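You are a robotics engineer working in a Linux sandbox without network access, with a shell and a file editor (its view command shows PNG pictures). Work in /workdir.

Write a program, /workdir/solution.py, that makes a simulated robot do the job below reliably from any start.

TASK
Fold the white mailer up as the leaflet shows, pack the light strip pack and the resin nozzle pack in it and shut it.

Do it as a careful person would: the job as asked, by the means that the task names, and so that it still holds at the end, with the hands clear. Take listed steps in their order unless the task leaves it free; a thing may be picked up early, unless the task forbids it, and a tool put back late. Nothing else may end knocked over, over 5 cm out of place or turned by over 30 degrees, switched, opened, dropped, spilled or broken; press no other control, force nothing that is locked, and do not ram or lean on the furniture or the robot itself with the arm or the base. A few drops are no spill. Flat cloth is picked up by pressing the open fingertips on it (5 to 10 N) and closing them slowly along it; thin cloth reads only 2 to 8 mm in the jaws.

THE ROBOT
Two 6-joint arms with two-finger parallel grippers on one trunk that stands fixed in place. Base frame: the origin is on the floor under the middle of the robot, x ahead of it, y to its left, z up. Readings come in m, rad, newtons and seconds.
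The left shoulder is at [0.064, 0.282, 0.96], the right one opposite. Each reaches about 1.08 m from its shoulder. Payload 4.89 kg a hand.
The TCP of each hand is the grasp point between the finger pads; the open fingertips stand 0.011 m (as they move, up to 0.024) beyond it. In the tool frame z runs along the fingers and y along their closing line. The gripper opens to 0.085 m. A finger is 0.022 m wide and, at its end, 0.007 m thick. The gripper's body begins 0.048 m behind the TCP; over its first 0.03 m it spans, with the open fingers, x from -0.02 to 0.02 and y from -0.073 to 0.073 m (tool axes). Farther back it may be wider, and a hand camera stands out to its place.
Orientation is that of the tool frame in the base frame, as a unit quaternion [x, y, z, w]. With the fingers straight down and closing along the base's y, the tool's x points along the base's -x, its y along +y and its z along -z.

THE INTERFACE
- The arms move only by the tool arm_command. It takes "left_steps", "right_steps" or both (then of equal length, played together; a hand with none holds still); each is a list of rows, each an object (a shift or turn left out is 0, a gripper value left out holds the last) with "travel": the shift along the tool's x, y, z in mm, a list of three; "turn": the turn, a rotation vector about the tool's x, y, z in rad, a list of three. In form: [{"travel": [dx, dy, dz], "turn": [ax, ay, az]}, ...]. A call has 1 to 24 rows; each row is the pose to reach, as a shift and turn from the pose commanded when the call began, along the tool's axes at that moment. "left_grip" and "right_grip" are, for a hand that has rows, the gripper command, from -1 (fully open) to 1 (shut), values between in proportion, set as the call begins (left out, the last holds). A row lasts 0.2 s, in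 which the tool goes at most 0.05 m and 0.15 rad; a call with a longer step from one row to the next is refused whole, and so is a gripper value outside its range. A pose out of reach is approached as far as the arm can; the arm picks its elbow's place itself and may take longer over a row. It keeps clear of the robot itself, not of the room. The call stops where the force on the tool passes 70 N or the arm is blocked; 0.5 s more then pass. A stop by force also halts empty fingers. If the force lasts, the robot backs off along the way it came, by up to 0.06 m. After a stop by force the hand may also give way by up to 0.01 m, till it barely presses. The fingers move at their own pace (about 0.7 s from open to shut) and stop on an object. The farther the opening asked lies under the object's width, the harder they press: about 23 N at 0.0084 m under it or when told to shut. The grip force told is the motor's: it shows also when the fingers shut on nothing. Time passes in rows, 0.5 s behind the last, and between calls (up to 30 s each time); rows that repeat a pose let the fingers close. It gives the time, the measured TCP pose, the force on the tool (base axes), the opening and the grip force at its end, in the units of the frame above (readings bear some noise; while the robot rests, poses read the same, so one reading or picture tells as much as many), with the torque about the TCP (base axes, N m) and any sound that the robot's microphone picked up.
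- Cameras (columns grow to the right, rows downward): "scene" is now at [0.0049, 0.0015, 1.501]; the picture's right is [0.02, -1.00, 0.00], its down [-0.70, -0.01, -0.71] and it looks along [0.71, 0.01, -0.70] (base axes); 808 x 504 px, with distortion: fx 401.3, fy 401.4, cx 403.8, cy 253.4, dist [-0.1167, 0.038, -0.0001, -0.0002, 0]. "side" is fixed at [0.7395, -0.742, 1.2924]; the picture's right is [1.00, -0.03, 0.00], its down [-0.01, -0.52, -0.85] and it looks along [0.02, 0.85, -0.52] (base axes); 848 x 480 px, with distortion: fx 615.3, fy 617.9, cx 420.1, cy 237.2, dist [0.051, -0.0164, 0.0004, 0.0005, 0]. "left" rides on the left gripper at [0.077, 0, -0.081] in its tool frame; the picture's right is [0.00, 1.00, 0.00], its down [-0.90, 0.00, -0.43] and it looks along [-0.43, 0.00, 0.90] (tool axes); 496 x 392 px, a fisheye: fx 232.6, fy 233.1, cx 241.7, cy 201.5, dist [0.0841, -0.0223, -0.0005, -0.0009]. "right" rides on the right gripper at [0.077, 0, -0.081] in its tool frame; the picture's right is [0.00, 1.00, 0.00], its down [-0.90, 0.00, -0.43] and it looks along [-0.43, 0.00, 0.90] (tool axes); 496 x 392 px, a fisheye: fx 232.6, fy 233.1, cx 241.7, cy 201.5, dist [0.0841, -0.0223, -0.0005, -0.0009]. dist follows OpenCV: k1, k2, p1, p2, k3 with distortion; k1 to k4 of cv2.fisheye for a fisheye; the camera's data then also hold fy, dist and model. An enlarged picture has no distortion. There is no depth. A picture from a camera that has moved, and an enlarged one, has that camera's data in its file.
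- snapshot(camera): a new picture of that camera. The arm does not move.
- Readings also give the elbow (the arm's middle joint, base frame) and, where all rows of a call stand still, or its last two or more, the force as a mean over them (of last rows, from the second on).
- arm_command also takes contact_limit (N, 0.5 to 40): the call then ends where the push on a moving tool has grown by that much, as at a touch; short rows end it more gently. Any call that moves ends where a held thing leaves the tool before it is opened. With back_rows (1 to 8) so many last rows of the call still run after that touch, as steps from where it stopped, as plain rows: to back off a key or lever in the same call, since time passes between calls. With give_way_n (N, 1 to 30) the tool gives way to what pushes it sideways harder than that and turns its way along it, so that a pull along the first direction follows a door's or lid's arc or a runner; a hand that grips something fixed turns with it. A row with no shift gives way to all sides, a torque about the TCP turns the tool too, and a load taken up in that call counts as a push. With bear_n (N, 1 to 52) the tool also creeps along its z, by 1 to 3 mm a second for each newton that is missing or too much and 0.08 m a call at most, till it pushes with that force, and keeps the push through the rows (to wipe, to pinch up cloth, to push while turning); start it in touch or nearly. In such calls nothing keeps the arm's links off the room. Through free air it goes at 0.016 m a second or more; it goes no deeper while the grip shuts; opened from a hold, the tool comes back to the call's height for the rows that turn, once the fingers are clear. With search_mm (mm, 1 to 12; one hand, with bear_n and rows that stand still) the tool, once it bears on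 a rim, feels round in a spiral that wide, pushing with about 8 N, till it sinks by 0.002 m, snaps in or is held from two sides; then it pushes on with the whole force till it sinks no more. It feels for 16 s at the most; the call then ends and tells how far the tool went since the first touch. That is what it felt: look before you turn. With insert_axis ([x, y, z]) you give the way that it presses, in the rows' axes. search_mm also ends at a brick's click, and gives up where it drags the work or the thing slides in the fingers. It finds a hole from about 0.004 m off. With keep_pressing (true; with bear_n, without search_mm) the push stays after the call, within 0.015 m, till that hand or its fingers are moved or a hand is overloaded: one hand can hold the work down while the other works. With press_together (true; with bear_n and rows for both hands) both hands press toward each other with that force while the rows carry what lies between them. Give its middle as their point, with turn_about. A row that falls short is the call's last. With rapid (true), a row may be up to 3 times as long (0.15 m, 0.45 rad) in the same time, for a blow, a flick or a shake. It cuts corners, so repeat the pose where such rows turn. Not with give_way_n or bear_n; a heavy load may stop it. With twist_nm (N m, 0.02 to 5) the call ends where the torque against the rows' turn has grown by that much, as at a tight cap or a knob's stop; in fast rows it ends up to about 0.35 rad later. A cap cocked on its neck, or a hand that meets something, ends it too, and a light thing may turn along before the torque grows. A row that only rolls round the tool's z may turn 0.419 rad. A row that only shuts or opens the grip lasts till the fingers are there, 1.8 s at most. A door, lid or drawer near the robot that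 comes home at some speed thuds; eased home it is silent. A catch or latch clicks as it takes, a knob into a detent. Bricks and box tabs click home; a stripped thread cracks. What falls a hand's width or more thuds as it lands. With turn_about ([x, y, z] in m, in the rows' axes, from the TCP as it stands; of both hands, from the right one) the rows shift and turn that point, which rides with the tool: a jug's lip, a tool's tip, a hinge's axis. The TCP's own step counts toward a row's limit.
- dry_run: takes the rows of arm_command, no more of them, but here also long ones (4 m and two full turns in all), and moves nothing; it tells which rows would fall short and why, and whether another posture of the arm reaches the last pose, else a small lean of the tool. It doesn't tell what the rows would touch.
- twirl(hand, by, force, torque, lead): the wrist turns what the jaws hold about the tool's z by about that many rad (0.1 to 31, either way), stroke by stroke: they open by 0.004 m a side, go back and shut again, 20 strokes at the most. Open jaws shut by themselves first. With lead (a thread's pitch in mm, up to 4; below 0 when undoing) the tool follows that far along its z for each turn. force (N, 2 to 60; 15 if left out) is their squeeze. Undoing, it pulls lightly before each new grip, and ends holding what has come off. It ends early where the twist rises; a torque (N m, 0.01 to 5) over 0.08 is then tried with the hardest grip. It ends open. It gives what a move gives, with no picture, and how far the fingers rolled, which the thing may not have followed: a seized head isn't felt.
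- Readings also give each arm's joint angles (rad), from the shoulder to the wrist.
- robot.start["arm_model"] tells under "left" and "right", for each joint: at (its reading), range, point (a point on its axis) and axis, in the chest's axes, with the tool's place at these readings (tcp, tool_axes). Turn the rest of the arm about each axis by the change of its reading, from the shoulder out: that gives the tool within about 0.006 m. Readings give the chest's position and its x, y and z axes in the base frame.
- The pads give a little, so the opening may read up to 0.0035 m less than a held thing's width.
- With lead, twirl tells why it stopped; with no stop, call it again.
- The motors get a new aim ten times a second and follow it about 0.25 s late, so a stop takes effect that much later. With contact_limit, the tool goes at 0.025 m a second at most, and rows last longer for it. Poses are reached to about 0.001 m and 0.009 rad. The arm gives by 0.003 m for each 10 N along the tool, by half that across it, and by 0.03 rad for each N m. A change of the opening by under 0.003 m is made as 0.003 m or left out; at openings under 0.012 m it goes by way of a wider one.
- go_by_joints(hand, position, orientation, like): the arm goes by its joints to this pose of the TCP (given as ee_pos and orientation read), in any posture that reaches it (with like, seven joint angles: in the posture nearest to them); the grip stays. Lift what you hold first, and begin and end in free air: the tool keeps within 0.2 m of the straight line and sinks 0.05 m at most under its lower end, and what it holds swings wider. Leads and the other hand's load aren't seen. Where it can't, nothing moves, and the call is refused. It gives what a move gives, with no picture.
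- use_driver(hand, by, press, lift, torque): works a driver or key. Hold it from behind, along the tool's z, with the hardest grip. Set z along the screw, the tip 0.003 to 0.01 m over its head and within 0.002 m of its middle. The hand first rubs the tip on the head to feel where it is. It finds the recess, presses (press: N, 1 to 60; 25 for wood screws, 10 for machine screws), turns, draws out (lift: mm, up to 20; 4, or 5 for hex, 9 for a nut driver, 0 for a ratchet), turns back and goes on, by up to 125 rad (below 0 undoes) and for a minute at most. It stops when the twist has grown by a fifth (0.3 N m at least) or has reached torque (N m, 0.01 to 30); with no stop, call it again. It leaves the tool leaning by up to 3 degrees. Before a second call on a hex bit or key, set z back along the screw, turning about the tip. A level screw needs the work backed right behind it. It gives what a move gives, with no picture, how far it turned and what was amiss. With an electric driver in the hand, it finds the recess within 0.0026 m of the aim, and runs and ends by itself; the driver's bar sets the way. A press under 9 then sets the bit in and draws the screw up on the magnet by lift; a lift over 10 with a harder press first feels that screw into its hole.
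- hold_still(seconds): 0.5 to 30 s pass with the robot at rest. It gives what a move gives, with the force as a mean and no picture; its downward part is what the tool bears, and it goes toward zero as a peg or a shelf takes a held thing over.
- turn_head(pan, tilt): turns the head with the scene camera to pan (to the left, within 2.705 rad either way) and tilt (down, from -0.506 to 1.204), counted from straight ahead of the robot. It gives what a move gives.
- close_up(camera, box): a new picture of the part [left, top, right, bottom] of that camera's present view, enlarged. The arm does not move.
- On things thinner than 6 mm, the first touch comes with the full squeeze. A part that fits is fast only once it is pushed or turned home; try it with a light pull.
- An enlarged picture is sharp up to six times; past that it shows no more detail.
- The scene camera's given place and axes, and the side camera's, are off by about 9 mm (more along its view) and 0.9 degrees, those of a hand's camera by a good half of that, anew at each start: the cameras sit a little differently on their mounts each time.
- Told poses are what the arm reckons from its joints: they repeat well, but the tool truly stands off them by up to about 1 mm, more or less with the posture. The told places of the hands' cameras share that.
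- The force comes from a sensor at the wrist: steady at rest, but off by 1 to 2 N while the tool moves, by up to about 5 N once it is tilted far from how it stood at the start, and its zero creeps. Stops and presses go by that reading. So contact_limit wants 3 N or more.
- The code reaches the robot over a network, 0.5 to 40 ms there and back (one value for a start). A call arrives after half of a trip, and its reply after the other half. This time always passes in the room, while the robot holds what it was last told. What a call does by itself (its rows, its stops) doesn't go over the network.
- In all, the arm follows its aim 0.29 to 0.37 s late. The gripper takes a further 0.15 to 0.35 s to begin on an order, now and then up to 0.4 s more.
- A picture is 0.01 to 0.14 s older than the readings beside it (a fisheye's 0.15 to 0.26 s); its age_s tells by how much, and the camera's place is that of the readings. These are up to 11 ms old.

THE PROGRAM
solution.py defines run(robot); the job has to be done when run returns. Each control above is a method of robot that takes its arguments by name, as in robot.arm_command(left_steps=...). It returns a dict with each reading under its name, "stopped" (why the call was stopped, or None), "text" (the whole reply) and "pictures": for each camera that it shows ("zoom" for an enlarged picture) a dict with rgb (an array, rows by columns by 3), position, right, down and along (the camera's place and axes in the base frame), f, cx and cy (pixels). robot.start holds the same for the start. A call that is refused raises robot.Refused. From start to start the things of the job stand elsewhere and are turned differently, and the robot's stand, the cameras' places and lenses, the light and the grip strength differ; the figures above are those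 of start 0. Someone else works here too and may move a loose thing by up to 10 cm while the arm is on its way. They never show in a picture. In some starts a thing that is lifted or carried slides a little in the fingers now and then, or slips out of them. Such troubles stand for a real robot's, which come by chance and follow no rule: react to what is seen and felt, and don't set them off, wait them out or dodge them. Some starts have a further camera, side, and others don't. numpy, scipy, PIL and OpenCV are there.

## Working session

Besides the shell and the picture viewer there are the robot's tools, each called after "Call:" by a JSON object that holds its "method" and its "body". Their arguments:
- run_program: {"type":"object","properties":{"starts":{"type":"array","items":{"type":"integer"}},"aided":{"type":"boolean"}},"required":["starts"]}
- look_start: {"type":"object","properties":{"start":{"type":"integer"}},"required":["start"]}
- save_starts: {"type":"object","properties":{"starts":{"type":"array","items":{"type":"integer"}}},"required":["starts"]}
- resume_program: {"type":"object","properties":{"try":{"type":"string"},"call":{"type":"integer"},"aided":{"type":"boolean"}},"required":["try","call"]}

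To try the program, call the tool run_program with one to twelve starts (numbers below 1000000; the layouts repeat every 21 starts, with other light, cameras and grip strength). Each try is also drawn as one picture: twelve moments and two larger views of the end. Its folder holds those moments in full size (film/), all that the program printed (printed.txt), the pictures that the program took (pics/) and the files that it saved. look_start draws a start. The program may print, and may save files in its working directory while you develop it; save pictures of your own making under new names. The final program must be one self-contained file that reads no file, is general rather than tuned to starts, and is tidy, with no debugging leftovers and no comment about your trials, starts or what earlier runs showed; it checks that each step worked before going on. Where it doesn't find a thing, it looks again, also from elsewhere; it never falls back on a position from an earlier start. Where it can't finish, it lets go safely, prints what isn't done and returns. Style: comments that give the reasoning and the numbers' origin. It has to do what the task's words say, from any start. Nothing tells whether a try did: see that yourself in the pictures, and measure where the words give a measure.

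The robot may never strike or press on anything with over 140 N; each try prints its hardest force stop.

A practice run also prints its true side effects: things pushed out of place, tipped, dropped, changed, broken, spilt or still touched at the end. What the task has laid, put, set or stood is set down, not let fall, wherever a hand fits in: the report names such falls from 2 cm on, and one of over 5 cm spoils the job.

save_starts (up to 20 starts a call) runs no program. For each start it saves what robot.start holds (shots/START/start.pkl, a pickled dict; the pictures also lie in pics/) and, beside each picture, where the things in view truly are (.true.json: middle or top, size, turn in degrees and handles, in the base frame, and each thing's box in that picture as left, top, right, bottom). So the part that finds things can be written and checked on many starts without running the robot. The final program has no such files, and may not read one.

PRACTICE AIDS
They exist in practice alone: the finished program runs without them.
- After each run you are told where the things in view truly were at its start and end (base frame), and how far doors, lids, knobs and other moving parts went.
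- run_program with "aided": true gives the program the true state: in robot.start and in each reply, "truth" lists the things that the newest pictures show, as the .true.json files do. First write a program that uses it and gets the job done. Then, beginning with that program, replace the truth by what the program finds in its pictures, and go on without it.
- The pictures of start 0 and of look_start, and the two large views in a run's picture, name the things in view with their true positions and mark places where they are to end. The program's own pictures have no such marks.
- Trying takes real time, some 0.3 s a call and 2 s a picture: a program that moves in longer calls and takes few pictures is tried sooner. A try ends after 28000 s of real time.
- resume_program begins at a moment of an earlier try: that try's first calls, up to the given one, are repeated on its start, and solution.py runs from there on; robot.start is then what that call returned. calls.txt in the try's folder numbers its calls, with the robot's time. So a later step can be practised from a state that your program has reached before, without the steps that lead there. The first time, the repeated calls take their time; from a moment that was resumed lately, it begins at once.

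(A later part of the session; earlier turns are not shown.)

```bash
cd /workdir && cat src/c_bench.py
```

```text
# ------------------------------------------------------------------------------------------------
# Looking, holding and shifting

# The usual height of a work table serves till the cameras have measured this one.
TABLE_HEIGHT = 730
# No point of the flat blank lies farther than 230 mm from this one.
BLANK_MIDDLE = np.array([0, 46, 0])
# With the base's middle this far inside the table's edge, fingers get under the front wall and both flaps.
EDGE = 22

# Where a hand keeps the card still: the point between its fingertips, its axes and its opening.
Hold = namedtuple("Hold", "point axes opening")
# One hand goes through poses while the other keeps a hold, or is free (None).
Stage = namedtuple("Stage", "side poses hold")
BASE_HOLD = Hold((32, 24, CARD), attitude(), 60)


def held(hold, above=0):
    return tips_at(np.add(hold.point, above * Z), hold.axes, hold.opening)


class Bench:
    """What is known of the scene, and the plain moves. These are given in the mailer's frame,
    with u counting toward the side of the hand that moves."""

    def __init__(self, robot):
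        self.hands = Hands(robot)
        self.eyes = Eyes(self.hands)
        camera = self.eyes.shot("scene")
        self.box = spot_blank(camera, TABLE_HEIGHT)
        self.turn = table_turn(camera, self.box.origin)
        # The hand that is nearer the table's right part leads: it measures, carries the packs and shuts the lid.
        self.lead = LEFT if self.turn > 18 else RIGHT
        self.folds = dict.fromkeys(list(PANELS)[1:], 0.0)
        self.unsure = set()
        self.table = None
        self.loose = {}
        self.surveyed = None

    # ---- moving

    def go(self, side, *poses, opening=None, **options):
        way = [within_reach(side, self.box.pose(pose, side)) if pose[0][2] > 90 else self.box.pose(pose, side)
               for pose in poses] or [self.hands.aim[side]]
        return self.hands.move({side: way}, None if opening is None else {side: opening}, **options)

    def here(self, side, shift=(0, 0, 0)):
        return shifted(self.box.local_pose(self.hands.aim[side], side), shift)

    def short_of(self, side, pose):
        return np.linalg.norm(self.box.local_pose(self.hands.pose(side), side)[0] - pose[0])

    def facing(self, side, place):
        """A frame on the table at this place (base frame) whose v axis points away from the hand's shoulder."""
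        return Frame([*place[:2], self.box.origin[2]], bearing(side, place) - 90)

    def over(self, side, place, height):
        """The pose with the fingertips this high over a place on the table (base frame)."""
        pose = self.facing(side, place).pose(tips_at(height * Z, attitude(back=-15), 40), side)
        return self.box.local_pose(pose, side)

    def bear(self, side, force, *poses, **options):
        down = self.hands.aim[side][1].T @ -Z
        self.go(side, *poses, bear_n=force, insert_axis=down.tolist(), **options)

    def across(self, side, start, end):
        """The way from one pose in free air to another, in a bow about the shoulder."""
        start, end = self.box.pose(start, side), self.box.pose(end, side)
        yaws = np.linspace(bearing(side, start[0]), bearing(side, end[0]), 5)
        frames = [Frame(SHOULDER[side], yaw - 90) for yaw in yaws]
        start, end = frames[0].local_pose(start, side), frames[-1].local_pose(end, side)
        middle = between(start, end, 0.5)
        if np.linalg.norm(rotvec(start[1].T @ end[1])) > np.radians(110):
            # The wrist cannot turn through its back: a wide turn goes by way of the camera facing the shoulder.
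            middle = middle[0], attitude(back=-15)
        way = between(start, middle, 0.5), middle, between(middle, end, 0.5), end
        return [self.box.local_pose(frame.pose(pose, side), side) for frame, pose in zip(frames[1:], way)]

    def travel(self, side, pose, opening, height=200):
        """Up, across and down again."""
        start, end = ((np.r_[point[:2], max(point[2], height)], axes) for point, axes in (self.here(side), pose))
        if self.here(side)[0][2] < height - 1:
            self.go(side, start)
        self.go(side, *self.across(side, start, end), pose, opening=opening, still=1)
        # Rows count from the last aim, which drifts by a millimetre with each long call. At rest it is read anew.
        self.hands.aim[side] = self.hands.pose(side)

    def open_jaws(self, side, opening):
        """Opens a hand that was under load, and takes where it then stands as its aim."""
        self.go(side, opening=opening, still=4)
        self.hands.aim[side] = self.hands.pose(side)

    def park(self, *sides):
        """Beside the work and out of the scene camera's view, above all that stands on the table."""
        ways = {}
        for side in sides:
            # Where the robot stands turned, the arm nearer the table has to swing that much farther aside.
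            aside = 16 + max(-side * self.turn, 0)
            frame = Frame(SHOULDER[side], self.turn - 90 - side * aside)
            place = self.box.local_pose(frame.pose((np.array([0, 450, 30]), attitude()), side), side)
            if np.linalg.norm(place[0] - self.here(side)[0]) > 2:
                ways[side] = [self.box.pose(pose, side) for pose in self.across(side, self.here(side), place)]
        self.hands.move(ways)

    def press(self, side, force, depth=18):
        if not self.go(side, self.here(side, (0, 0, -depth)), step=3, contact_limit=6):
            raise Trouble("the holding hand found nothing to press on")
        self.bear(side, force, still=8, keep_pressing=True)
        self.touched(self.hands.pose(side), self.hands.opening(side))  #dev

    def approach(self, side, pose, opening, height):
        """Goes to a pose just short of the mailer, and sees to it that the mailer is still there."""
        self.travel(side, pose, opening, height)
        self.check_place()

    def feel_to(self, side, pose, limit):
        """A last stretch through what should be free air; it ends at a push of `limit` newtons."""
        if self.go(side, pose, step=5, contact_limit=limit):
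            raise Trouble("something is in the hand's way")

    def hold(self, side, hold, force, height=150):
        """Presses the card on the table with both fingertips, and keeps pressing."""
        self.approach(side, held(hold, max(75 - hold.point[2], 25)), hold.opening, height)
        self.feel_to(side, held(hold, 10), 12)
        self.press(side, force, depth=22)
        self.check_place()

    def press_base(self, side, force):
        """The lid's weight may have tipped the base up: the fingers bring it down along an arc about the crease."""
        arc = [held(BASE_HOLD._replace(point=(32, 65 - 42 * c, 3 + 42 * s))) for c, s in map(cos_sin, (60, 45, 30, 12))]
        self.travel(side, shifted(arc[0], 40 * Z), BASE_HOLD.opening, height=220)
        self.go(side, *arc, step=6)
        self.press(side, force)
        self.check_place("back", mm=20)

    def pinch(self, side, name):
        self.go(side, opening=0, still=5)
        if self.hands.opening(side) < 1.5:
            raise Trouble(f"the {name} is not in the jaws")

    def let_go(self, side, *shifts):
        """Lifts a hand that has pressed. Its aim lay below where it stood, so it is read anew in free air."""
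        self.go(side, self.here(side, (0, 0, 35)), step=10, still=1)
        self.hands.aim[side] = self.hands.pose(side)
        if shifts:
            self.go(side, *[self.here(side, shift) for shift in shifts])

    def withdraw(self):
        """From wherever they are, the hands put down what they hold, let go and back out along their fingers."""
        hands = self.hands
        hands.aim = {side: hands.pose(side) for side in HAND}
        if self.has_pack():
            with suppress(Trouble):
                (u, v, _), axes = self.here(self.lead)
                if not self.flat() and np.hypot(u, v) < 170:
                    # From over the box, the pack goes back to the table beside it.
                    self.carry(*[(np.array(point), axes) for point in ((u, v, 110), (235, v, 110), (235, v, 55))])
                self.set_down()
        hands.carrying = False
        # The hand that holds the card down goes last, or the other would push the mailer away.
        for side in sorted(HAND, key=lambda side: hands.force(side)[2]):
            with suppress(Trouble):
                self.open_jaws(side, min(hands.opening(side) + 16, 85))
                point, axes = self.here(side)
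                if point[2] < 240:
                    point = point - 70 * axes[:, 2]
                    self.go(side, (point, axes), (np.r_[point[:2], max(point[2], 200)], axes), step=20)
        with suppress(Trouble):
            self.park(*HAND)
            hands.wait(0.5)
        hands.aim = {side: hands.pose(side) for side in HAND}

    # ---- looking

    def look(self, *creases):
        """Finds the mailer anew, and the angles of the creases named and of those bent since the last look."""
        creases = [crease for crease in self.folds if crease in creases or crease in self.unsure]
        # Taken end for end, the flat blank still fits 70 % of its edges; a wrong place of the box fits 40 %.
        enough = 0.8 if self.flat() else 0.68
        box, results = self.box, []
        for reach, swing in ((0, 0), (150, 45), (200, 180)):
            if reach:
                yaws = self.box.yaw + np.arange(-swing, swing, 5)
                box = search_mailer(self.eyes.shot("scene"), self.box, self.folds, reach, yaws)
            camera = self.eyes.zoom(np.vstack(Mailer(box, self.folds).outlines()))
            if not reach and agreement(camera, Mailer(box, self.folds))[1] < 60:
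                # An elbow is in the way. The hands go on by feel, and the next look makes up for this one.
                note('  hidden #%d' % self.hands.robot.n, agreement(camera, Mailer(box, self.folds)), truth_text(self, box))  #dev
                return
            results.append(track(camera, box, self.folds, creases))
            if results[-1][0] < 0.8 and 5 < self.folds["back"] < 50:
                # Half creased, the blank may have tipped over on its lid, with the base in the air.
                results.append(track(camera, box, {**self.folds, "base": self.folds["back"]}, creases))
            share, found, folds = max(results, key=lambda result: result[0])
            self.seen(camera, creases, found, folds, share)  #dev
            if share > enough:
                break
        # A weaker fit counts only as the best of all three searches.
        if share < enough - 0.18:
            raise Trouble("the mailer is not to be seen")
        self.box, self.folds, self.unsure = found, {crease: folds[crease] for crease in self.folds}, set()

    def survey(self):
        """A look with both hands out of the way, unless the last one was such a look and nothing has moved since."""
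        self.park(*HAND)
        if self.surveyed is not self.hands.reply:
            self.look()
            self.surveyed = self.hands.reply

    def check_place(self, *creases, mm=10):
        """Looks, and gives up the present move if the mailer is not where that move was planned for."""
        before = self.box
        self.look(*creases)
        if not self.box.near(before, mm, mm / 2):
            raise Trouble("the mailer has been moved")

    def expect(self, folds):
        """Notes where creases should come to rest. The next look measures them."""
        self.folds.update(folds)
        self.unsure.update(folds)

    def flat(self):
        return self.folds["front"] < 20 and self.folds["back"] < 8

    def find_blank(self):
        """A first, rough place for the blank: where the head looks, or beside it."""
        pan, tilt = self.hands.reply["head pan, tilt"]
        for aside in (0, 0.4, -0.4):
            if aside:
                self.hands.robot.turn_head(pan=pan + aside, tilt=tilt)
            box = spot_blank(self.eyes.shot("scene"), TABLE_HEIGHT)
            picture = self.eyes.zoom(np.vstack(Mailer(box, {}).outlines())).picture
            share, box, error = first_fit(picture, box, self.eyes.errors["scene"])
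            if share > 0.78:
                self.box, self.eyes.errors["scene"] = box, error
                return
        raise Trouble("the flat mailer is not to be seen")

    def calibrate(self):
        """Fits the blank's place and both cameras' mounts to three views of the hand's camera and one of the head's.

        The hand's views lie far apart and are turned against each other, so that an error of
        its mount shows as a disagreement between them, not as a shift of the blank. Returns the last of them.
        """
        side, name = self.lead, HAND[self.lead]
        over = self.facing(side, self.box.point(BLANK_MIDDLE))
        first = self.eyes.zoom(np.vstack(Mailer(self.box, {}).outlines()))
        pictures = []
        for place, axes in (((100, -50, 170), attitude(out=15, back=-15, spin=80)),
                            ((-70, -50, 180), attitude(back=-15, spin=-80)), ((0, -90, 170), attitude(back=-15))):
            self.travel(side, self.box.local_pose(over.pose((np.array(place), axes), side), side), 85, 0)
            self.go(side, still=1)
            pictures.append(self.eyes.shot(name).picture)
        self.park(side)
        self.look()
        share, before, _ = track(first, self.box, {}, [])
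        if share < 0.6 or not self.box.near(before, 3, 1):
            raise Trouble("the mailer has been moved")
        rough = search_mailer(Camera(pictures[-1], self.eyes.errors[name]), self.box, {}, 45,
                              self.box.yaw + np.arange(-4, 5, 2), cell=2)
        scene_error = self.eyes.errors["scene"] + np.r_[0, 0, 0, (rough.origin - self.box.origin) @ first.axes]

        def scenes(x):
            cameras = [Camera(picture, x[4:10]) for picture in pictures] + [Camera(first.picture, x[10:])]
            return list(product(cameras, [Mailer(Frame(x[:3], x[3]), {})]))

        spread = [10, 10, 15, 3] + [0.5] * 3 + [4] * 3 + [0.9] * 3 + [12] * 3
        x = fit(scenes, np.r_[rough.origin, rough.yaw, self.eyes.errors[name], scene_error], spread,
                (14, 14, 8, 5, 3, 2, 2))
        self.calibrated(pictures, first, x, scenes)  #dev
        if any(found < 0.5 * expected for found, expected in (agreement(*pair) for pair in scenes(x))):
            raise Trouble("the cameras do not agree on the blank's place")
        self.box = Frame(x[:3], x[3])
        self.eyes.errors.update({name: x[4:10], "scene": x[10:]})
        if not self.eyes.greys:
            self.eyes.greys = {name: table_grey(*scenes(x)[2]), "scene": table_grey(*scenes(x)[3])}
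        return scenes(x)[2][0]

    # ---- choosing where to work

    def arm_room(self, frame, stages):
        """The least room (mm) that the arms have in these stages of work, with the mailer in this frame."""
        room = []
        for side, poses, hold in stages:
< truncated lines 287-339 >
...rap(planned.yaw - self.box.yaw), -2, 2)))
        raise Trouble("the mailer does not follow the hand")

    # ---- shifting the mailer

    def shift(self, goal):
        """One move toward this place, or of a pack that is in the way."""
        if self.folds["back"] > 60:
            yaw = self.box.yaw
            ends = [np.r_[frame.point(-54 * V), yaw + wrap(frame.yaw - yaw)] for frame in (self.box, goal)]
            if not self.clear_packs([frame_at(row, -54 * V) for row in np.linspace(*ends, 20)]):
                self.slide(goal)
            return
        ways = self.ways_to(goal)
        if self.clear_packs([frame_at(row, self.grip_point()) for row in np.vstack(ways)]):
            return
        # How far a wide turn came out has to be seen before the mailer goes near the edge.
        self.drag(np.vstack(ways[:2] if abs(wrap(goal.yaw - self.box.yaw)) > 10 else ways))

    def handiest(self, stages, frames):
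        """The first of these stages for which the arm has room in all the frames, else the least cramped."""
        return max(stages, key=lambda stage: min(20, *(self.arm_room(frame, [stage]) for frame in frames)))

    def slide(self, goal):
        """The standing front wall is a handle: pinched by its middle, the box goes just where the hand goes."""
        c, s = cos_sin(self.folds["front"])
        grips = [Stage(side, [tips_at((0, -54 - height * c, 1.4 + height * s),
                                      attitude(back=self.folds["front"] - 90, spin=90) @ turn(V, lean))
                              for height in (30, 95)], None)
                 for lean in (0, 27, -27) for side in (self.lead, -self.lead)]
        side, (grip, above), _ = self.handiest(grips, (self.box, goal))
        self.approach(side, above, 30, 120)
        self.feel_to(side, grip, 8)
        self.pinch(side, "front wall")
        self.box = goal
        self.go(side, grip, step=12, still=2)
        self.go(side, opening=30, still=4)
        self.go(side, above, shifted(above, (120, 0, 50)), step=25)
        self.park(side)

    def grip_point(self):
        return BLANK_MIDDLE if self.flat() else BASE_HOLD.point[1] * V

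    def ways_to(self, goal):
        """Three ways, as rows of x, y, z (of the grip point) and yaw: to where it can turn, the turn, and the rest.

        On the spot, the table holds the wide card against turning better than two fingertips turn it.
        Once the card slides, little of that friction is left: so it is turned while it goes in circles.
        """
        def line(a, b):
            return np.linspace(a, b, 2 + int(np.linalg.norm((b - a)[:2]) / 20))

        table, swing = self.table, wrap(goal.yaw - self.box.yaw)
        start = np.r_[self.box.point(self.grip_point()), self.box.yaw]
        end = goal.point(self.grip_point())
        pivot = start.copy()
        if self.flat() and (abs(swing) > 10 or abs(goal.local(start[:3])[0]) > 30):
            # Here the blank is off the mat, the table carries it all round, and the leaflet's foot is out of its way.
            point = table.point((min(table.front + 185, table.back - 280), table.local(end)[1], 0))
            beyond = max(np.linalg.norm(from_shoulder(self.lead, point)) - 905, 0)
            pivot[:3] = point - 1.2 * beyond * table.axes[:, 0]
        circles = int(np.ceil((abs(swing) - 0.7) / 12))
        turning = [pivot]
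        for t in np.linspace(0, 1, 12 * circles + 1)[1:]:
            c, s = cos_sin(135 + 360 * circles * t)
            turning.append(pivot + np.r_[table.axes @ (14 + 20 * c, -14 + 20 * s, 0), swing * t])
        return line(start, pivot), np.array(turning), line(turning[-1], np.r_[end, turning[-1][3]])

    def drag(self, way):
        """Slides the mailer under two fingertips: rubber grips the card better than the card grips the table."""
        # The wrist has room for 84 degrees of the card's turn, half on each side of straight ahead.
        way = way[np.abs(way[:, 3] - way[0, 3]) <= 84]
        # The pads creep: the card follows by 94 % of the way and two thirds of the turn. The arm gives by 2 mm.
        hand_way = way[0] + (way - way[0]) * [1.06, 1.06, 1, 1.5]
        hand_way[-1, :2] += 2 * unit(way[-1, :2] - way[-2, :2])
        frames = [frame_at(row, self.grip_point()) for row in hand_way]

        def hold(side):
            if not self.flat():
                return BASE_HOLD
            ahead = bearing(side, hand_way[:, :3].mean(0)) - 90 - (hand_way[0, 3] + hand_way[-1, 3]) / 2
            return Hold(BLANK_MIDDLE + CARD * Z, turn(Z, side * wrap(ahead)) @ attitude(back=-15), 85)

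        side = self.handiest([Stage(side, [held(hold(side))], None) for side in (self.lead, -self.lead)], frames).side
        if self.flat():
            self.hold(side, hold(side), 14, height=110)
        else:
            self.press_base(side, 14)
        pose = self.here(side)
        self.bear(side, 14, *[self.box.local_pose(frame.pose(pose, side), side) for frame in frames], step=13, still=3)
        self.box = frame_at(way[-1], self.grip_point())
        self.let_go(side, (0, 0, 70))
        self.park(side)

    def under_duster(self):
        """The points of the flat blank, 4 mm apart, on which the duster lies."""
        grid = plan_grid((-212, -112), (213, 270), CARD, 4).reshape(-1, 3)
        grid = grid[np.any([within(index, grid) for index in range(len(SIDES))], axis=0)]
        camera = self.eyes.zoom(self.box.point(grid))
        pixels = camera.project(self.box.point(grid))
        yellow = sample(coloured(camera, "duster", self.eyes.greys["scene"]), pixels.reshape(1, -1, 2))[0]
        return grid[(yellow > 0) & camera.shows(pixels)]

    def draw_from_under_duster(self):
        """Draws the blank away 25 mm at a time. A duster that comes along is caught, and is not pulled any farther."""
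        covered = self.under_duster()
        # Under 25 points (4 square cm) is a mere fringe, or the blur of a cloth that lies beside the card.
        while len(covered) > 25:
            start = np.r_[self.box.point(BLANK_MIDDLE), self.box.yaw]
            away = self.box.axes @ unit((BLANK_MIDDLE - covered.mean(0)) * (1, 1, 0))
            try:
                self.drag(np.linspace(start, start + np.r_[25 * away, 0], 3))
                self.survey()
            except Trouble as trouble:
                raise Impasse(f"the blank does not come out from under the duster: {trouble}") from trouble
            before, covered = covered, self.under_duster()
            if len(covered) > 0.8 * len(before):
                raise Impasse("the duster is caught on the blank")

    # ---- handling the packs

    def find_pack(self, name):
        """The pack's frame, v along it. The head looks first, then the hand from above."""
        table, height = self.table, self.box.origin[2]
        for misfit, pack in find_packs(self.eyes.zoom(table.corners), name, self.eyes.greys["scene"], height):
            if misfit < 3 and table.inside(pack.origin) > -40:
                return pack
        places = [self.loose[name].origin] if name in self.loose else []
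        for place in places + [table.point((table.front + ahead, table.right + 170, 0)) for ahead in (100, 280)]:
            self.travel(self.lead, self.over(self.lead, place, 180), 85, height=260)
            pack = self.pack_under_hand(name, height)
            if pack and table.inside(pack.origin) > -40:
                return pack
        raise Trouble(f"the {name} is not to be seen")

    def pack_under_hand(self, name, height):
        side = self.lead
        self.go(side, still=1)
        camera = self.eyes.shot(HAND[side])
        # Near the pack, the fingers shine in its colour.
        for y in np.outer((1, -1), self.hands.opening(side) / 2 + np.array([-4, 14])):
            paint_block(camera, camera.picture["rgb"], self.hands.pose(side), (-14, 14), y, (-20, 24), (0, 0, 0))
        found = find_packs(camera, name, self.eyes.greys[HAND[side]], height)
        self.pack_seen(camera, name, height, found)  #dev
        return found[0][1] if found and found[0][0] < 3 else None

    def over_pack(self, pack, z):
        """The pose with the fingertips z above the pack's underside.

        The hand leans 15 degrees along the pack, as it must in the box to clear the lid. An upright
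        hand reaches 900 mm, and 4.7 mm more for each degree that it leans: far off it leans sideways, too.
        """
        side = self.lead
        outward = from_shoulder(side, pack.origin)
        across, along, _ = unit(outward) @ pack.axes
        lacking = np.linalg.norm(outward) - 875 - 4.7 * 15 * along
        out = -side * np.sign(across) * np.clip(lacking / 4.7 / max(abs(across), 0.3), 0, 10)
        return self.box.local_pose(pack.pose(tips_at((0, 3, z), attitude(out=out, back=-15), 48), side), side)

    def pick(self, name, pack):
        side = self.lead
        yaw = bearing(side, pack.origin) - 90
        pack = Frame(pack.origin, yaw + wrap(pack.yaw - yaw, 180))
        # The hand's own pictures are the more exact, and show whether the pack is still there on the way down.
        heights, clear = [65, 30], 110 if self.flat() else 260
        for _ in range(8):
            aimed = pack
            self.travel(side, self.over_pack(aimed, heights[0]), 66, height=clear)
            pack = self.pack_under_hand(name, aimed.origin[2])
            if pack is None:
                raise Trouble(f"the {name} is not where it was")
            pack = Frame(pack.origin, aimed.yaw + wrap(pack.yaw - aimed.yaw, 180))
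            heights, clear = (heights[1:], 0) if pack.near(aimed, 12, 10) else ([65, 30], 110)
            if not heights:
                break
        else:
            raise Trouble(f"the {name} does not stay in its place")
        self.go(side, self.over_pack(pack, 25), step=15)
        lowest = self.over_pack(pack, 9)
        if self.go(side, lowest, step=4, contact_limit=7) or self.short_of(side, lowest) > 3:
            raise Trouble(f"the fingers find no room beside the {name}")
        self.grip_lightly(name)
        self.carry(self.here(side, (0, 0, 24)), step=8)

    def grip_lightly(self, name):
        """A grip of 2 N bears several times the carton's weight, and one of 4 N may already dent it.

        Each millimetre under its 48 mm adds 2 to 3 N, and the jaws miss their aim by up to half a
        millimetre: so they creep up on it. They make no steps under 3 mm, and open in between.
        """
        side = self.lead
        for opening in np.arange(47.3, 44, -0.2):
            self.go(side, opening=opening, still=6)
            note('  grip %.1f: %.1f %.1f' % (opening, self.hands.opening(side), self.hands.read(side, 'grip_force')))  #dev
            if self.hands.read(side, "grip_force") > 1.7:
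                self.hands.carrying = True
                return
            self.go(side, opening=52, still=4)
        raise Trouble(f"the {name} is not in the jaws")

    def has_pack(self):
        """Empty jaws read up to 0.3 N."""
        return self.hands.carrying and self.hands.read(self.lead, "grip_force") > 0.4

    def carry(self, *poses, step=20):
        self.go(self.lead, *poses, step=step)
        note('  carried %.1f' % self.hands.read(self.lead, 'grip_force'))  #dev
        if not self.has_pack():
            raise Trouble("the pack has slipped out of the jaws")

    def set_down(self):
        """Lowers the pack till it stands on something, and lets go. A touch high up has to be felt twice."""
        side = self.lead
        point, axes = self.here(side)
        lowest = np.r_[point[:2], 6 + tip_depth(48) * -axes[2, 2]], axes
        for _ in range(2):
            if not self.go(side, lowest, step=4, contact_limit=5) or self.here(side)[0][2] < lowest[0][2] + 8:
                break
        self.hands.carrying = False
        self.go(side, opening=54, still=4)
        self.go(side, (np.r_[point[:2], 110], axes), step=12)

    def clear_packs(self, way):
        """Moves a pack aside that lies in the mailer's way, or where the hands will work. True if it did."""
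        if self.flat():
            self.loose = {name: self.find_pack(name) for name in PACKS}
        table, goal = self.table, way[-1]
        # Where the right arm hardly reaches the table, the box will have to go to meet it all along the edge.
        strip = 260 * (self.lead == LEFT)
        edges = Mailer(Frame(0 * Z, 0), self.folds).edge_points(0 * EDGE_PANEL)[EDGE_CUT] * (1, 1, 0)
        now, swept = cKDTree(way[0].point(edges)), cKDTree(np.vstack([frame.point(edges) for frame in way]))

        def room(pack):
            """The flat side flaps end at u = 213 mm, and a hand that leans outward needs 25 mm more."""
            rim = pack.point(PACK_RIM)
            # A pack that the mailer only leaves behind may lie as close as it likes.
            needed = min(20, now.query(rim)[0].min() - 2)
            return min(swept.query(rim)[0].min() - needed, (np.abs(goal.local(rim)) - (238, 200, np.inf)).max(1).min(),
                       table.local(rim)[:, 0].min() - table.front - strip if strip else np.inf)

        in_way = [name for name, pack in self.loose.items() if room(pack) < 0]
        if not in_way:
            return False
        spots = [table.place(x, y) for x in np.arange(table.front + 60, table.back - 60, 10)
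                 for y in np.arange(table.right + 42, table.left - 388, 10)]
        spots = [spot for spot in spots if np.linalg.norm(from_shoulder(self.lead, spot.origin)) < 900
                 and room(spot) > 10 and swept.query(spot.point(PACK_RIM))[0].min() > 30]
        for name in sorted(in_way, key=lambda name: table.local(self.loose[name].origin)[1]):
            free = [spot for spot in spots
                    if not any(crowded(spot, pack) for other, pack in self.loose.items() if other != name)]
            if free:
                pack = self.loose[name]
                spot = min(free, key=lambda spot: np.linalg.norm(spot.origin - pack.origin) - 3 * min(room(spot), 20))
                if strip:
                    corner = table.point((table.back - 90, table.right, 0))
                    spot = min(free, key=lambda spot: np.linalg.norm((spot.origin - corner) @ table.axes * (3, 1, 0)))
                self.pick(name, pack if self.flat() else self.find_pack(name))
                self.carry(self.over_pack(spot, 33))
                self.set_down()
                self.loose[name] = spot
                self.park(self.lead)
                return True
        raise Trouble(f"there is no free place for the {in_way[0]}")


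def crowded(*packs):
    """Whether two packs leave each other less than 35 mm at the sides, for the fingers, or 20 mm at the ends."""
    return any((np.abs(a.local(b.point(PACK_RIM))[:, :2]) < (59, 62)).all(1).any() for a, b in (packs, packs[::-1]))


def frame_at(row, point):
    """The frame whose `point` lies at a row's x, y and z, turned by the row's yaw."""
    return Frame(row[:3] - turn(Z, row[3]) @ point, row[3])
```

```bash
cd /workdir && cat src/a_core.py
```

```text
"""Folds the white mailer as its leaflet shows, packs the two cartons in it and shuts it.

A hinged model of the mailer is fitted to the edges in the pictures. That gives its place and the angle
of each crease, so every fold is measured after it is made. The card is too thin to be picked off the
table: the blank is slid to the table's edge, where a finger gets under it. From then on one hand holds
it down while the other takes a panel round its crease, far enough past upright to allow for the spring.

Lengths are in mm, angles in degrees and forces in newtons. A pose is a pair: the TCP and the tool's axes.
"""
import re
from collections import namedtuple
from contextlib import suppress
from functools import partial
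from itertools import product

import cv2
import numpy as np
from scipy.optimize import least_squares
from scipy.spatial import cKDTree
from scipy.spatial.transform import Rotation

U, V, Z = np.eye(3)
RIGHT, LEFT = 1, -1
HAND = {RIGHT: "right", LEFT: "left"}
CARD = 2.8


class Trouble(Exception):
    """A step did not work, and has to be begun anew."""


class Impasse(Trouble):
    """A trouble that trying again would only make worse."""


def unit(v):
    return np.asarray(v, float) / (np.linalg.norm(v) + 1e-12)


def turn(axis, degrees):
    return Rotation.from_rotvec(unit(axis) * np.radians(degrees)).as_matrix()


def rotvec(matrix):
    return Rotation.from_matrix(matrix).as_rotvec()


def cos_sin(degrees):
    return np.cos(np.radians(degrees)), np.sin(np.radians(degrees))


def wrap(degrees, period=360):
    return (degrees + period / 2) % period - period / 2


def shifted(pose, shift):
    return pose[0] + shift, pose[1]


def between(a, b, t):
    """The pose a fraction t of the way from pose a to pose b."""
    swing = Rotation.from_rotvec(rotvec(a[1].T @ b[1]) * t).as_matrix()
    return a[0] + (b[0] - a[0]) * t, a[1] @ swing


class Frame:
    """A frame lying on the table: origin in base mm, yaw of its u axis in degrees."""

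    def __init__(self, origin, yaw):
        self.origin = np.array(origin, float)
        self.yaw = yaw
        self.axes = turn(Z, yaw)

    def point(self, local):
        return self.origin + np.asarray(local, float) @ self.axes.T

    def local(self, point):
        return (np.asarray(point, float) - self.origin) @ self.axes

    def near(self, other, mm, degrees):
        return np.linalg.norm((self.origin - other.origin)[:2]) < mm and abs(wrap(self.yaw - other.yaw)) < degrees

    def pose(self, local, side):
        """Poses are written for the right hand; the left hand gets their mirror image."""
        mirror = np.diag([side, 1, 1])
        return self.point(mirror @ local[0]), self.axes @ mirror @ local[1] @ np.diag([1, side, 1])

    def local_pose(self, pose, side):
        mirror = np.diag([side, 1, 1])
        return mirror @ self.local(pose[0]), mirror @ self.axes.T @ pose[1] @ np.diag([1, side, 1])


def attitude(out=0, back=0, spin=0):
    """Tool axes. At zero the fingers point down and close along u, the camera faces the robot.

    The hand spins about the vertical (camera outward), then leans back (+v) and outward (+u).
    """
    return turn(V, out) @ turn(U, -back) @ turn(Z, spin) @ np.column_stack([-V, -U, -Z])


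def tip_depth(opening):
    """How far the fingertips stand beyond the TCP; they swing on 57.5 mm links."""
    return np.sqrt(57.5 ** 2 - (opening / 2 - 5.6) ** 2) - 33.2


def tips_at(point, axes, opening=0, across=0):
    """The pose that puts the fingertips' middle (or a point `across` from it) at `point`."""
    return np.asarray(point, float) - axes @ [0, across, tip_depth(opening)], axes


def fingertip(opening):
    """Corners of the pad and its backing, measured from the middle between the fingertips.

    Shut, both fingers count as one; open, only the inboard finger does the work.
    """
    half = np.array([(i * x, opening / 2 + y, z) for i in (1, -1)
                     for x, y, z in ((11, 0, 0), (11, 6.5, 0), (7.5, 10, -6), (7.5, 12.5, -10))])
    return half if opening else np.vstack([half, half * [1, -1, 1]])


def touching(point, push, axes, opening=0):
    """The pose in which the fingertip, pushing along `push`, meets the card at `point`.

    `point` lies in the card's mid-plane. The leading corners are averaged softly, so that
    the pose does not jump where one corner takes over from another.
    """
    corners = fingertip(opening) @ axes.T
    lead = corners @ push
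    weights = np.exp((lead - lead.max()) / 2)
    contact = weights @ corners / weights.sum()
    return tips_at(point - contact - push * (lead.max() - contact @ push + CARD / 2), axes, opening)


# The arms' measures are those of the robot's arm model; the links' radii are taken from its pictures.
SHOULDER = {RIGHT: np.array([60, -420, 960]), LEFT: np.array([60, 420, 960])}
UPPER_ARM, FOREARM = 423.5, 392
LINKS = np.repeat([48, 62, 42, 42, 42, 42], 8)
# dry_run tells how far the robot keeps its wrists, palms, hand cameras and fingers (TOOL) from
# its shoulders' mounts, its shoulders and its upper arms (ROOT).
TOOL, ROOT = np.repeat([42, 37, 20, 56], [8, 8, 1, 1]), np.repeat([120, 90, 73], [4, 4, 8])

# An arm in a row of poses: the middles of balls of the radii above, the mm of stretch that it has
# left, and how far (in about the same measure) it is from its other limits.
Arm = namedtuple("Arm", "links tool root stretch limits")


def from_shoulder(side, point):
    return (point - SHOULDER[side]) * [1, 1, 0]


def bearing(side, point):
    return np.degrees(np.arctan2(*from_shoulder(side, point)[1::-1]))


def gap(a, radii_a, b, radii_b):
    """The least room between two sets of balls, in each pose."""
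    return (np.linalg.norm(a[:, :, None] - b[:, None], axis=-1) - radii_a[:, None] - radii_b).min((1, 2))


def arm_shape(side, poses):
    """The arm, elbow up, for each of these poses of its hand."""
    point, axes = map(np.array, zip(*poses))
    wrist = point - 242 * axes[..., 2]
    x, y, _ = (wrist - SHOULDER[side]).T
    # The arm's plane passes 127 mm outside the wrist, whose middle link is square to the hand and 100 mm long.
    pan = np.arctan2(y, x) - side * np.arcsin(np.minimum(127 / np.hypot(x, y), 1))
    ahead = np.column_stack([np.cos(pan), np.sin(pan), 0 * pan])
    inward = side * np.cross(Z, ahead)
    link = side * np.cross(axes[..., 2], inward)
    squareness = np.linalg.norm(link, axis=1)
    link /= squareness[:, None] + 1e-9
    bend = wrist - 100 * link
    end = bend - 127 * inward
    span = end - SHOULDER[side]
    stretch = np.linalg.norm(span, axis=1)
    lift = np.arctan2(span[:, 2], (span * ahead).sum(1)) + np.arccos(
        np.clip((UPPER_ARM ** 2 + stretch ** 2 - FOREARM ** 2) / (2 * UPPER_ARM * stretch), -1, 1))
    elbow = SHOULDER[side] + UPPER_ARM * (np.cos(lift)[:, None] * ahead + np.sin(lift)[:, None] * Z)
    links = ((SHOULDER[side] + 138 * inward, elbow + 138 * inward), (elbow, elbow + 155 * inward),
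             (elbow, end), (end - 45 * inward, bend), (bend - 50 * link, wrist),
             (wrist - 50 * axes[..., 2], point - 90 * axes[..., 2]))
    balls = np.concatenate([np.linspace(a, b, 8, axis=1) for a, b in links], axis=1)
    camera, fingers = (point[:, None] + (axes @ place)[:, None] for place in ([80, 0, -95], [0, 0, -30]))
    tool = np.concatenate([balls[:, 24:32], balls[:, 40:], camera, fingers], axis=1)
    shoulder = SHOULDER[side] + 0 * inward
    root = np.concatenate([np.linspace(shoulder, b, 4, axis=1) for b in (shoulder - 150 * Z, balls[:, 0])]
                          + [balls[:, :8]], axis=1)
    roll = np.degrees(np.arccos(np.clip(-(link * axes[..., 0]).sum(1), -1, 1)))
    forearm_pitch, link_pitch = (np.degrees(np.arctan2(way[:, 2], (way * ahead).sum(1))) for way in (end - elbow, link))
    # The ranges of the elbow and of the wrist's first and last joint, its dead point, and its meeting the own arm.
    limits = (stretch - 135, 3 * (165 - np.abs(wrap(link_pitch - forearm_pitch - 14))), 3 * (172 - roll),
              300 * (squareness - 0.15), np.hypot(x, y) - 140, gap(tool, TOOL, root, ROOT))
    return Arm(balls, tool, root, UPPER_ARM + FOREARM - 6 - stretch, np.min(limits, axis=0))


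def between_arms(a, b):
    return min(gap(a.links, LINKS, b.links, LINKS).min(), gap(a.tool, TOOL, b.root, ROOT).min(),
               gap(b.tool, TOOL, a.root, ROOT).min())


def within_reach(side, pose):
    """A pose in free air, drawn toward the shoulder as far as it lies out of reach."""
    lacking = max(-arm_shape(side, [pose]).stretch[0], 0)
    return pose[0] - 1.2 * lacking * unit(from_shoulder(side, pose[0])), pose[1]


class Hands:
    """Moves both hands through poses given in the base frame (mm)."""

    def __init__(self, robot):
        self.robot = robot
        self.reply = robot.start
        self.clicks = 0
        self.carrying = False
        self.aim = {side: self.pose(side) for side in HAND}

    def read(self, side, name):
        return self.reply[f"{HAND[side]}_{name}"]

    def pose(self, side):
        return (np.array(self.read(side, "ee_pos")) * 1000,
                Rotation.from_quat(self.read(side, "orientation")).as_matrix())

    def opening(self, side):
        return self.read(side, "grip_width") * 1000

    def force(self, side):
        return np.array(self.reply.get(f"{HAND[side]}_mean force", self.read(side, "ft_force")))

    def wait(self, seconds):
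        self.reply = self.robot.hold_still(seconds=seconds)

    def call(self, rows, openings, options):
        """One arm_command. Returns why it stopped, or None."""
        arguments = dict(options)
        for side, poses in rows.items():
            origin, axes = self.aim[side]
            # While a hand bears down, the robot finds the height by itself.
            free = [1, 1, "bear_n" not in options]
            arguments[f"{HAND[side]}_steps"] = [
                {"travel": (axes.T @ ((p - origin) * free)).tolist(), "turn": rotvec(axes.T @ r).tolist()}
                for p, r in poses]
            if side in openings:
                arguments[f"{HAND[side]}_grip"] = float(np.clip(1 - openings[side] / 42.5, -1, 1))
        try:
            self.reply = self.robot.arm_command(**arguments)
        except self.robot.Refused as refusal:
            raise Trouble(f"a move was refused ({refusal})") from refusal
        self.clicks += len(re.findall("click", "".join(re.findall("heard:.*", self.reply["text"]))))
        why = self.reply["stopped"] or ("out of reach" if "out of reach" in self.reply["text"] else None)
        for side, poses in rows.items():
            if why and "row's line" in why:
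                row = int(re.search(r"row (\d+)", why).group(1))
                a, b = ([self.aim[side]] + poses)[row - 1:row + 1]
                way = b[0] - a[0]
                along = (self.pose(side)[0] - a[0]) @ way / max(way @ way, 1e-9)
                self.aim[side] = a[0] + along * way, between(a, b, np.clip(along, 0, 1))[1]
            elif why:
                self.aim[side] = self.pose(side)
            elif "bear_n" in options:
                self.aim[side] = np.r_[poses[-1][0][:2], self.pose(side)[0][2]], poses[-1][1]
            else:
                self.aim[side] = poses[-1]
        return why

    def move(self, ways, openings=None, step=40, still=0, **options):
        """Runs the hands through their waypoints together. True if a contact_limit ended it."""
        rows = {side: [] for side in ways}
        last = {side: self.aim[side] for side in ways}
        for i in range(max(map(len, ways.values()), default=0)):
            goal = {side: way[min(i, len(way) - 1)] for side, way in ways.items()}
            count = 1 + int(max(max(np.linalg.norm(goal[side][0] - last[side][0]) / step,
                                    np.linalg.norm(rotvec(last[side][1].T @ goal[side][1])) / 0.13)
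                                for side in ways))
            for side in ways:
                rows[side] += [between(last[side], goal[side], (k + 1) / count) for k in range(count)]
            last = goal
        rows = {side: poses + poses[-1:] * still for side, poses in rows.items()}
        while any(rows.values()):
            why = self.call({side: poses[:24] for side, poses in rows.items()}, openings or {}, options)
            done = 24
            if why and "as much as was asked" in why:
                return True
            if why and "left the tool" in why and not self.carrying:
                # Letting go of card that was only pressed on is reported in this way, too.
                done = int(re.search(r"row (\d+)", why).group(1))
                rest = {side: poses[done - 1:] for side, poses in rows.items()}
                return self.move(rest, openings, step + 1, **options)
            if why:
                raise Trouble(f"a hand was stopped ({why})")
            rows = {side: poses[done:] for side, poses in rows.items()}
        return False
```

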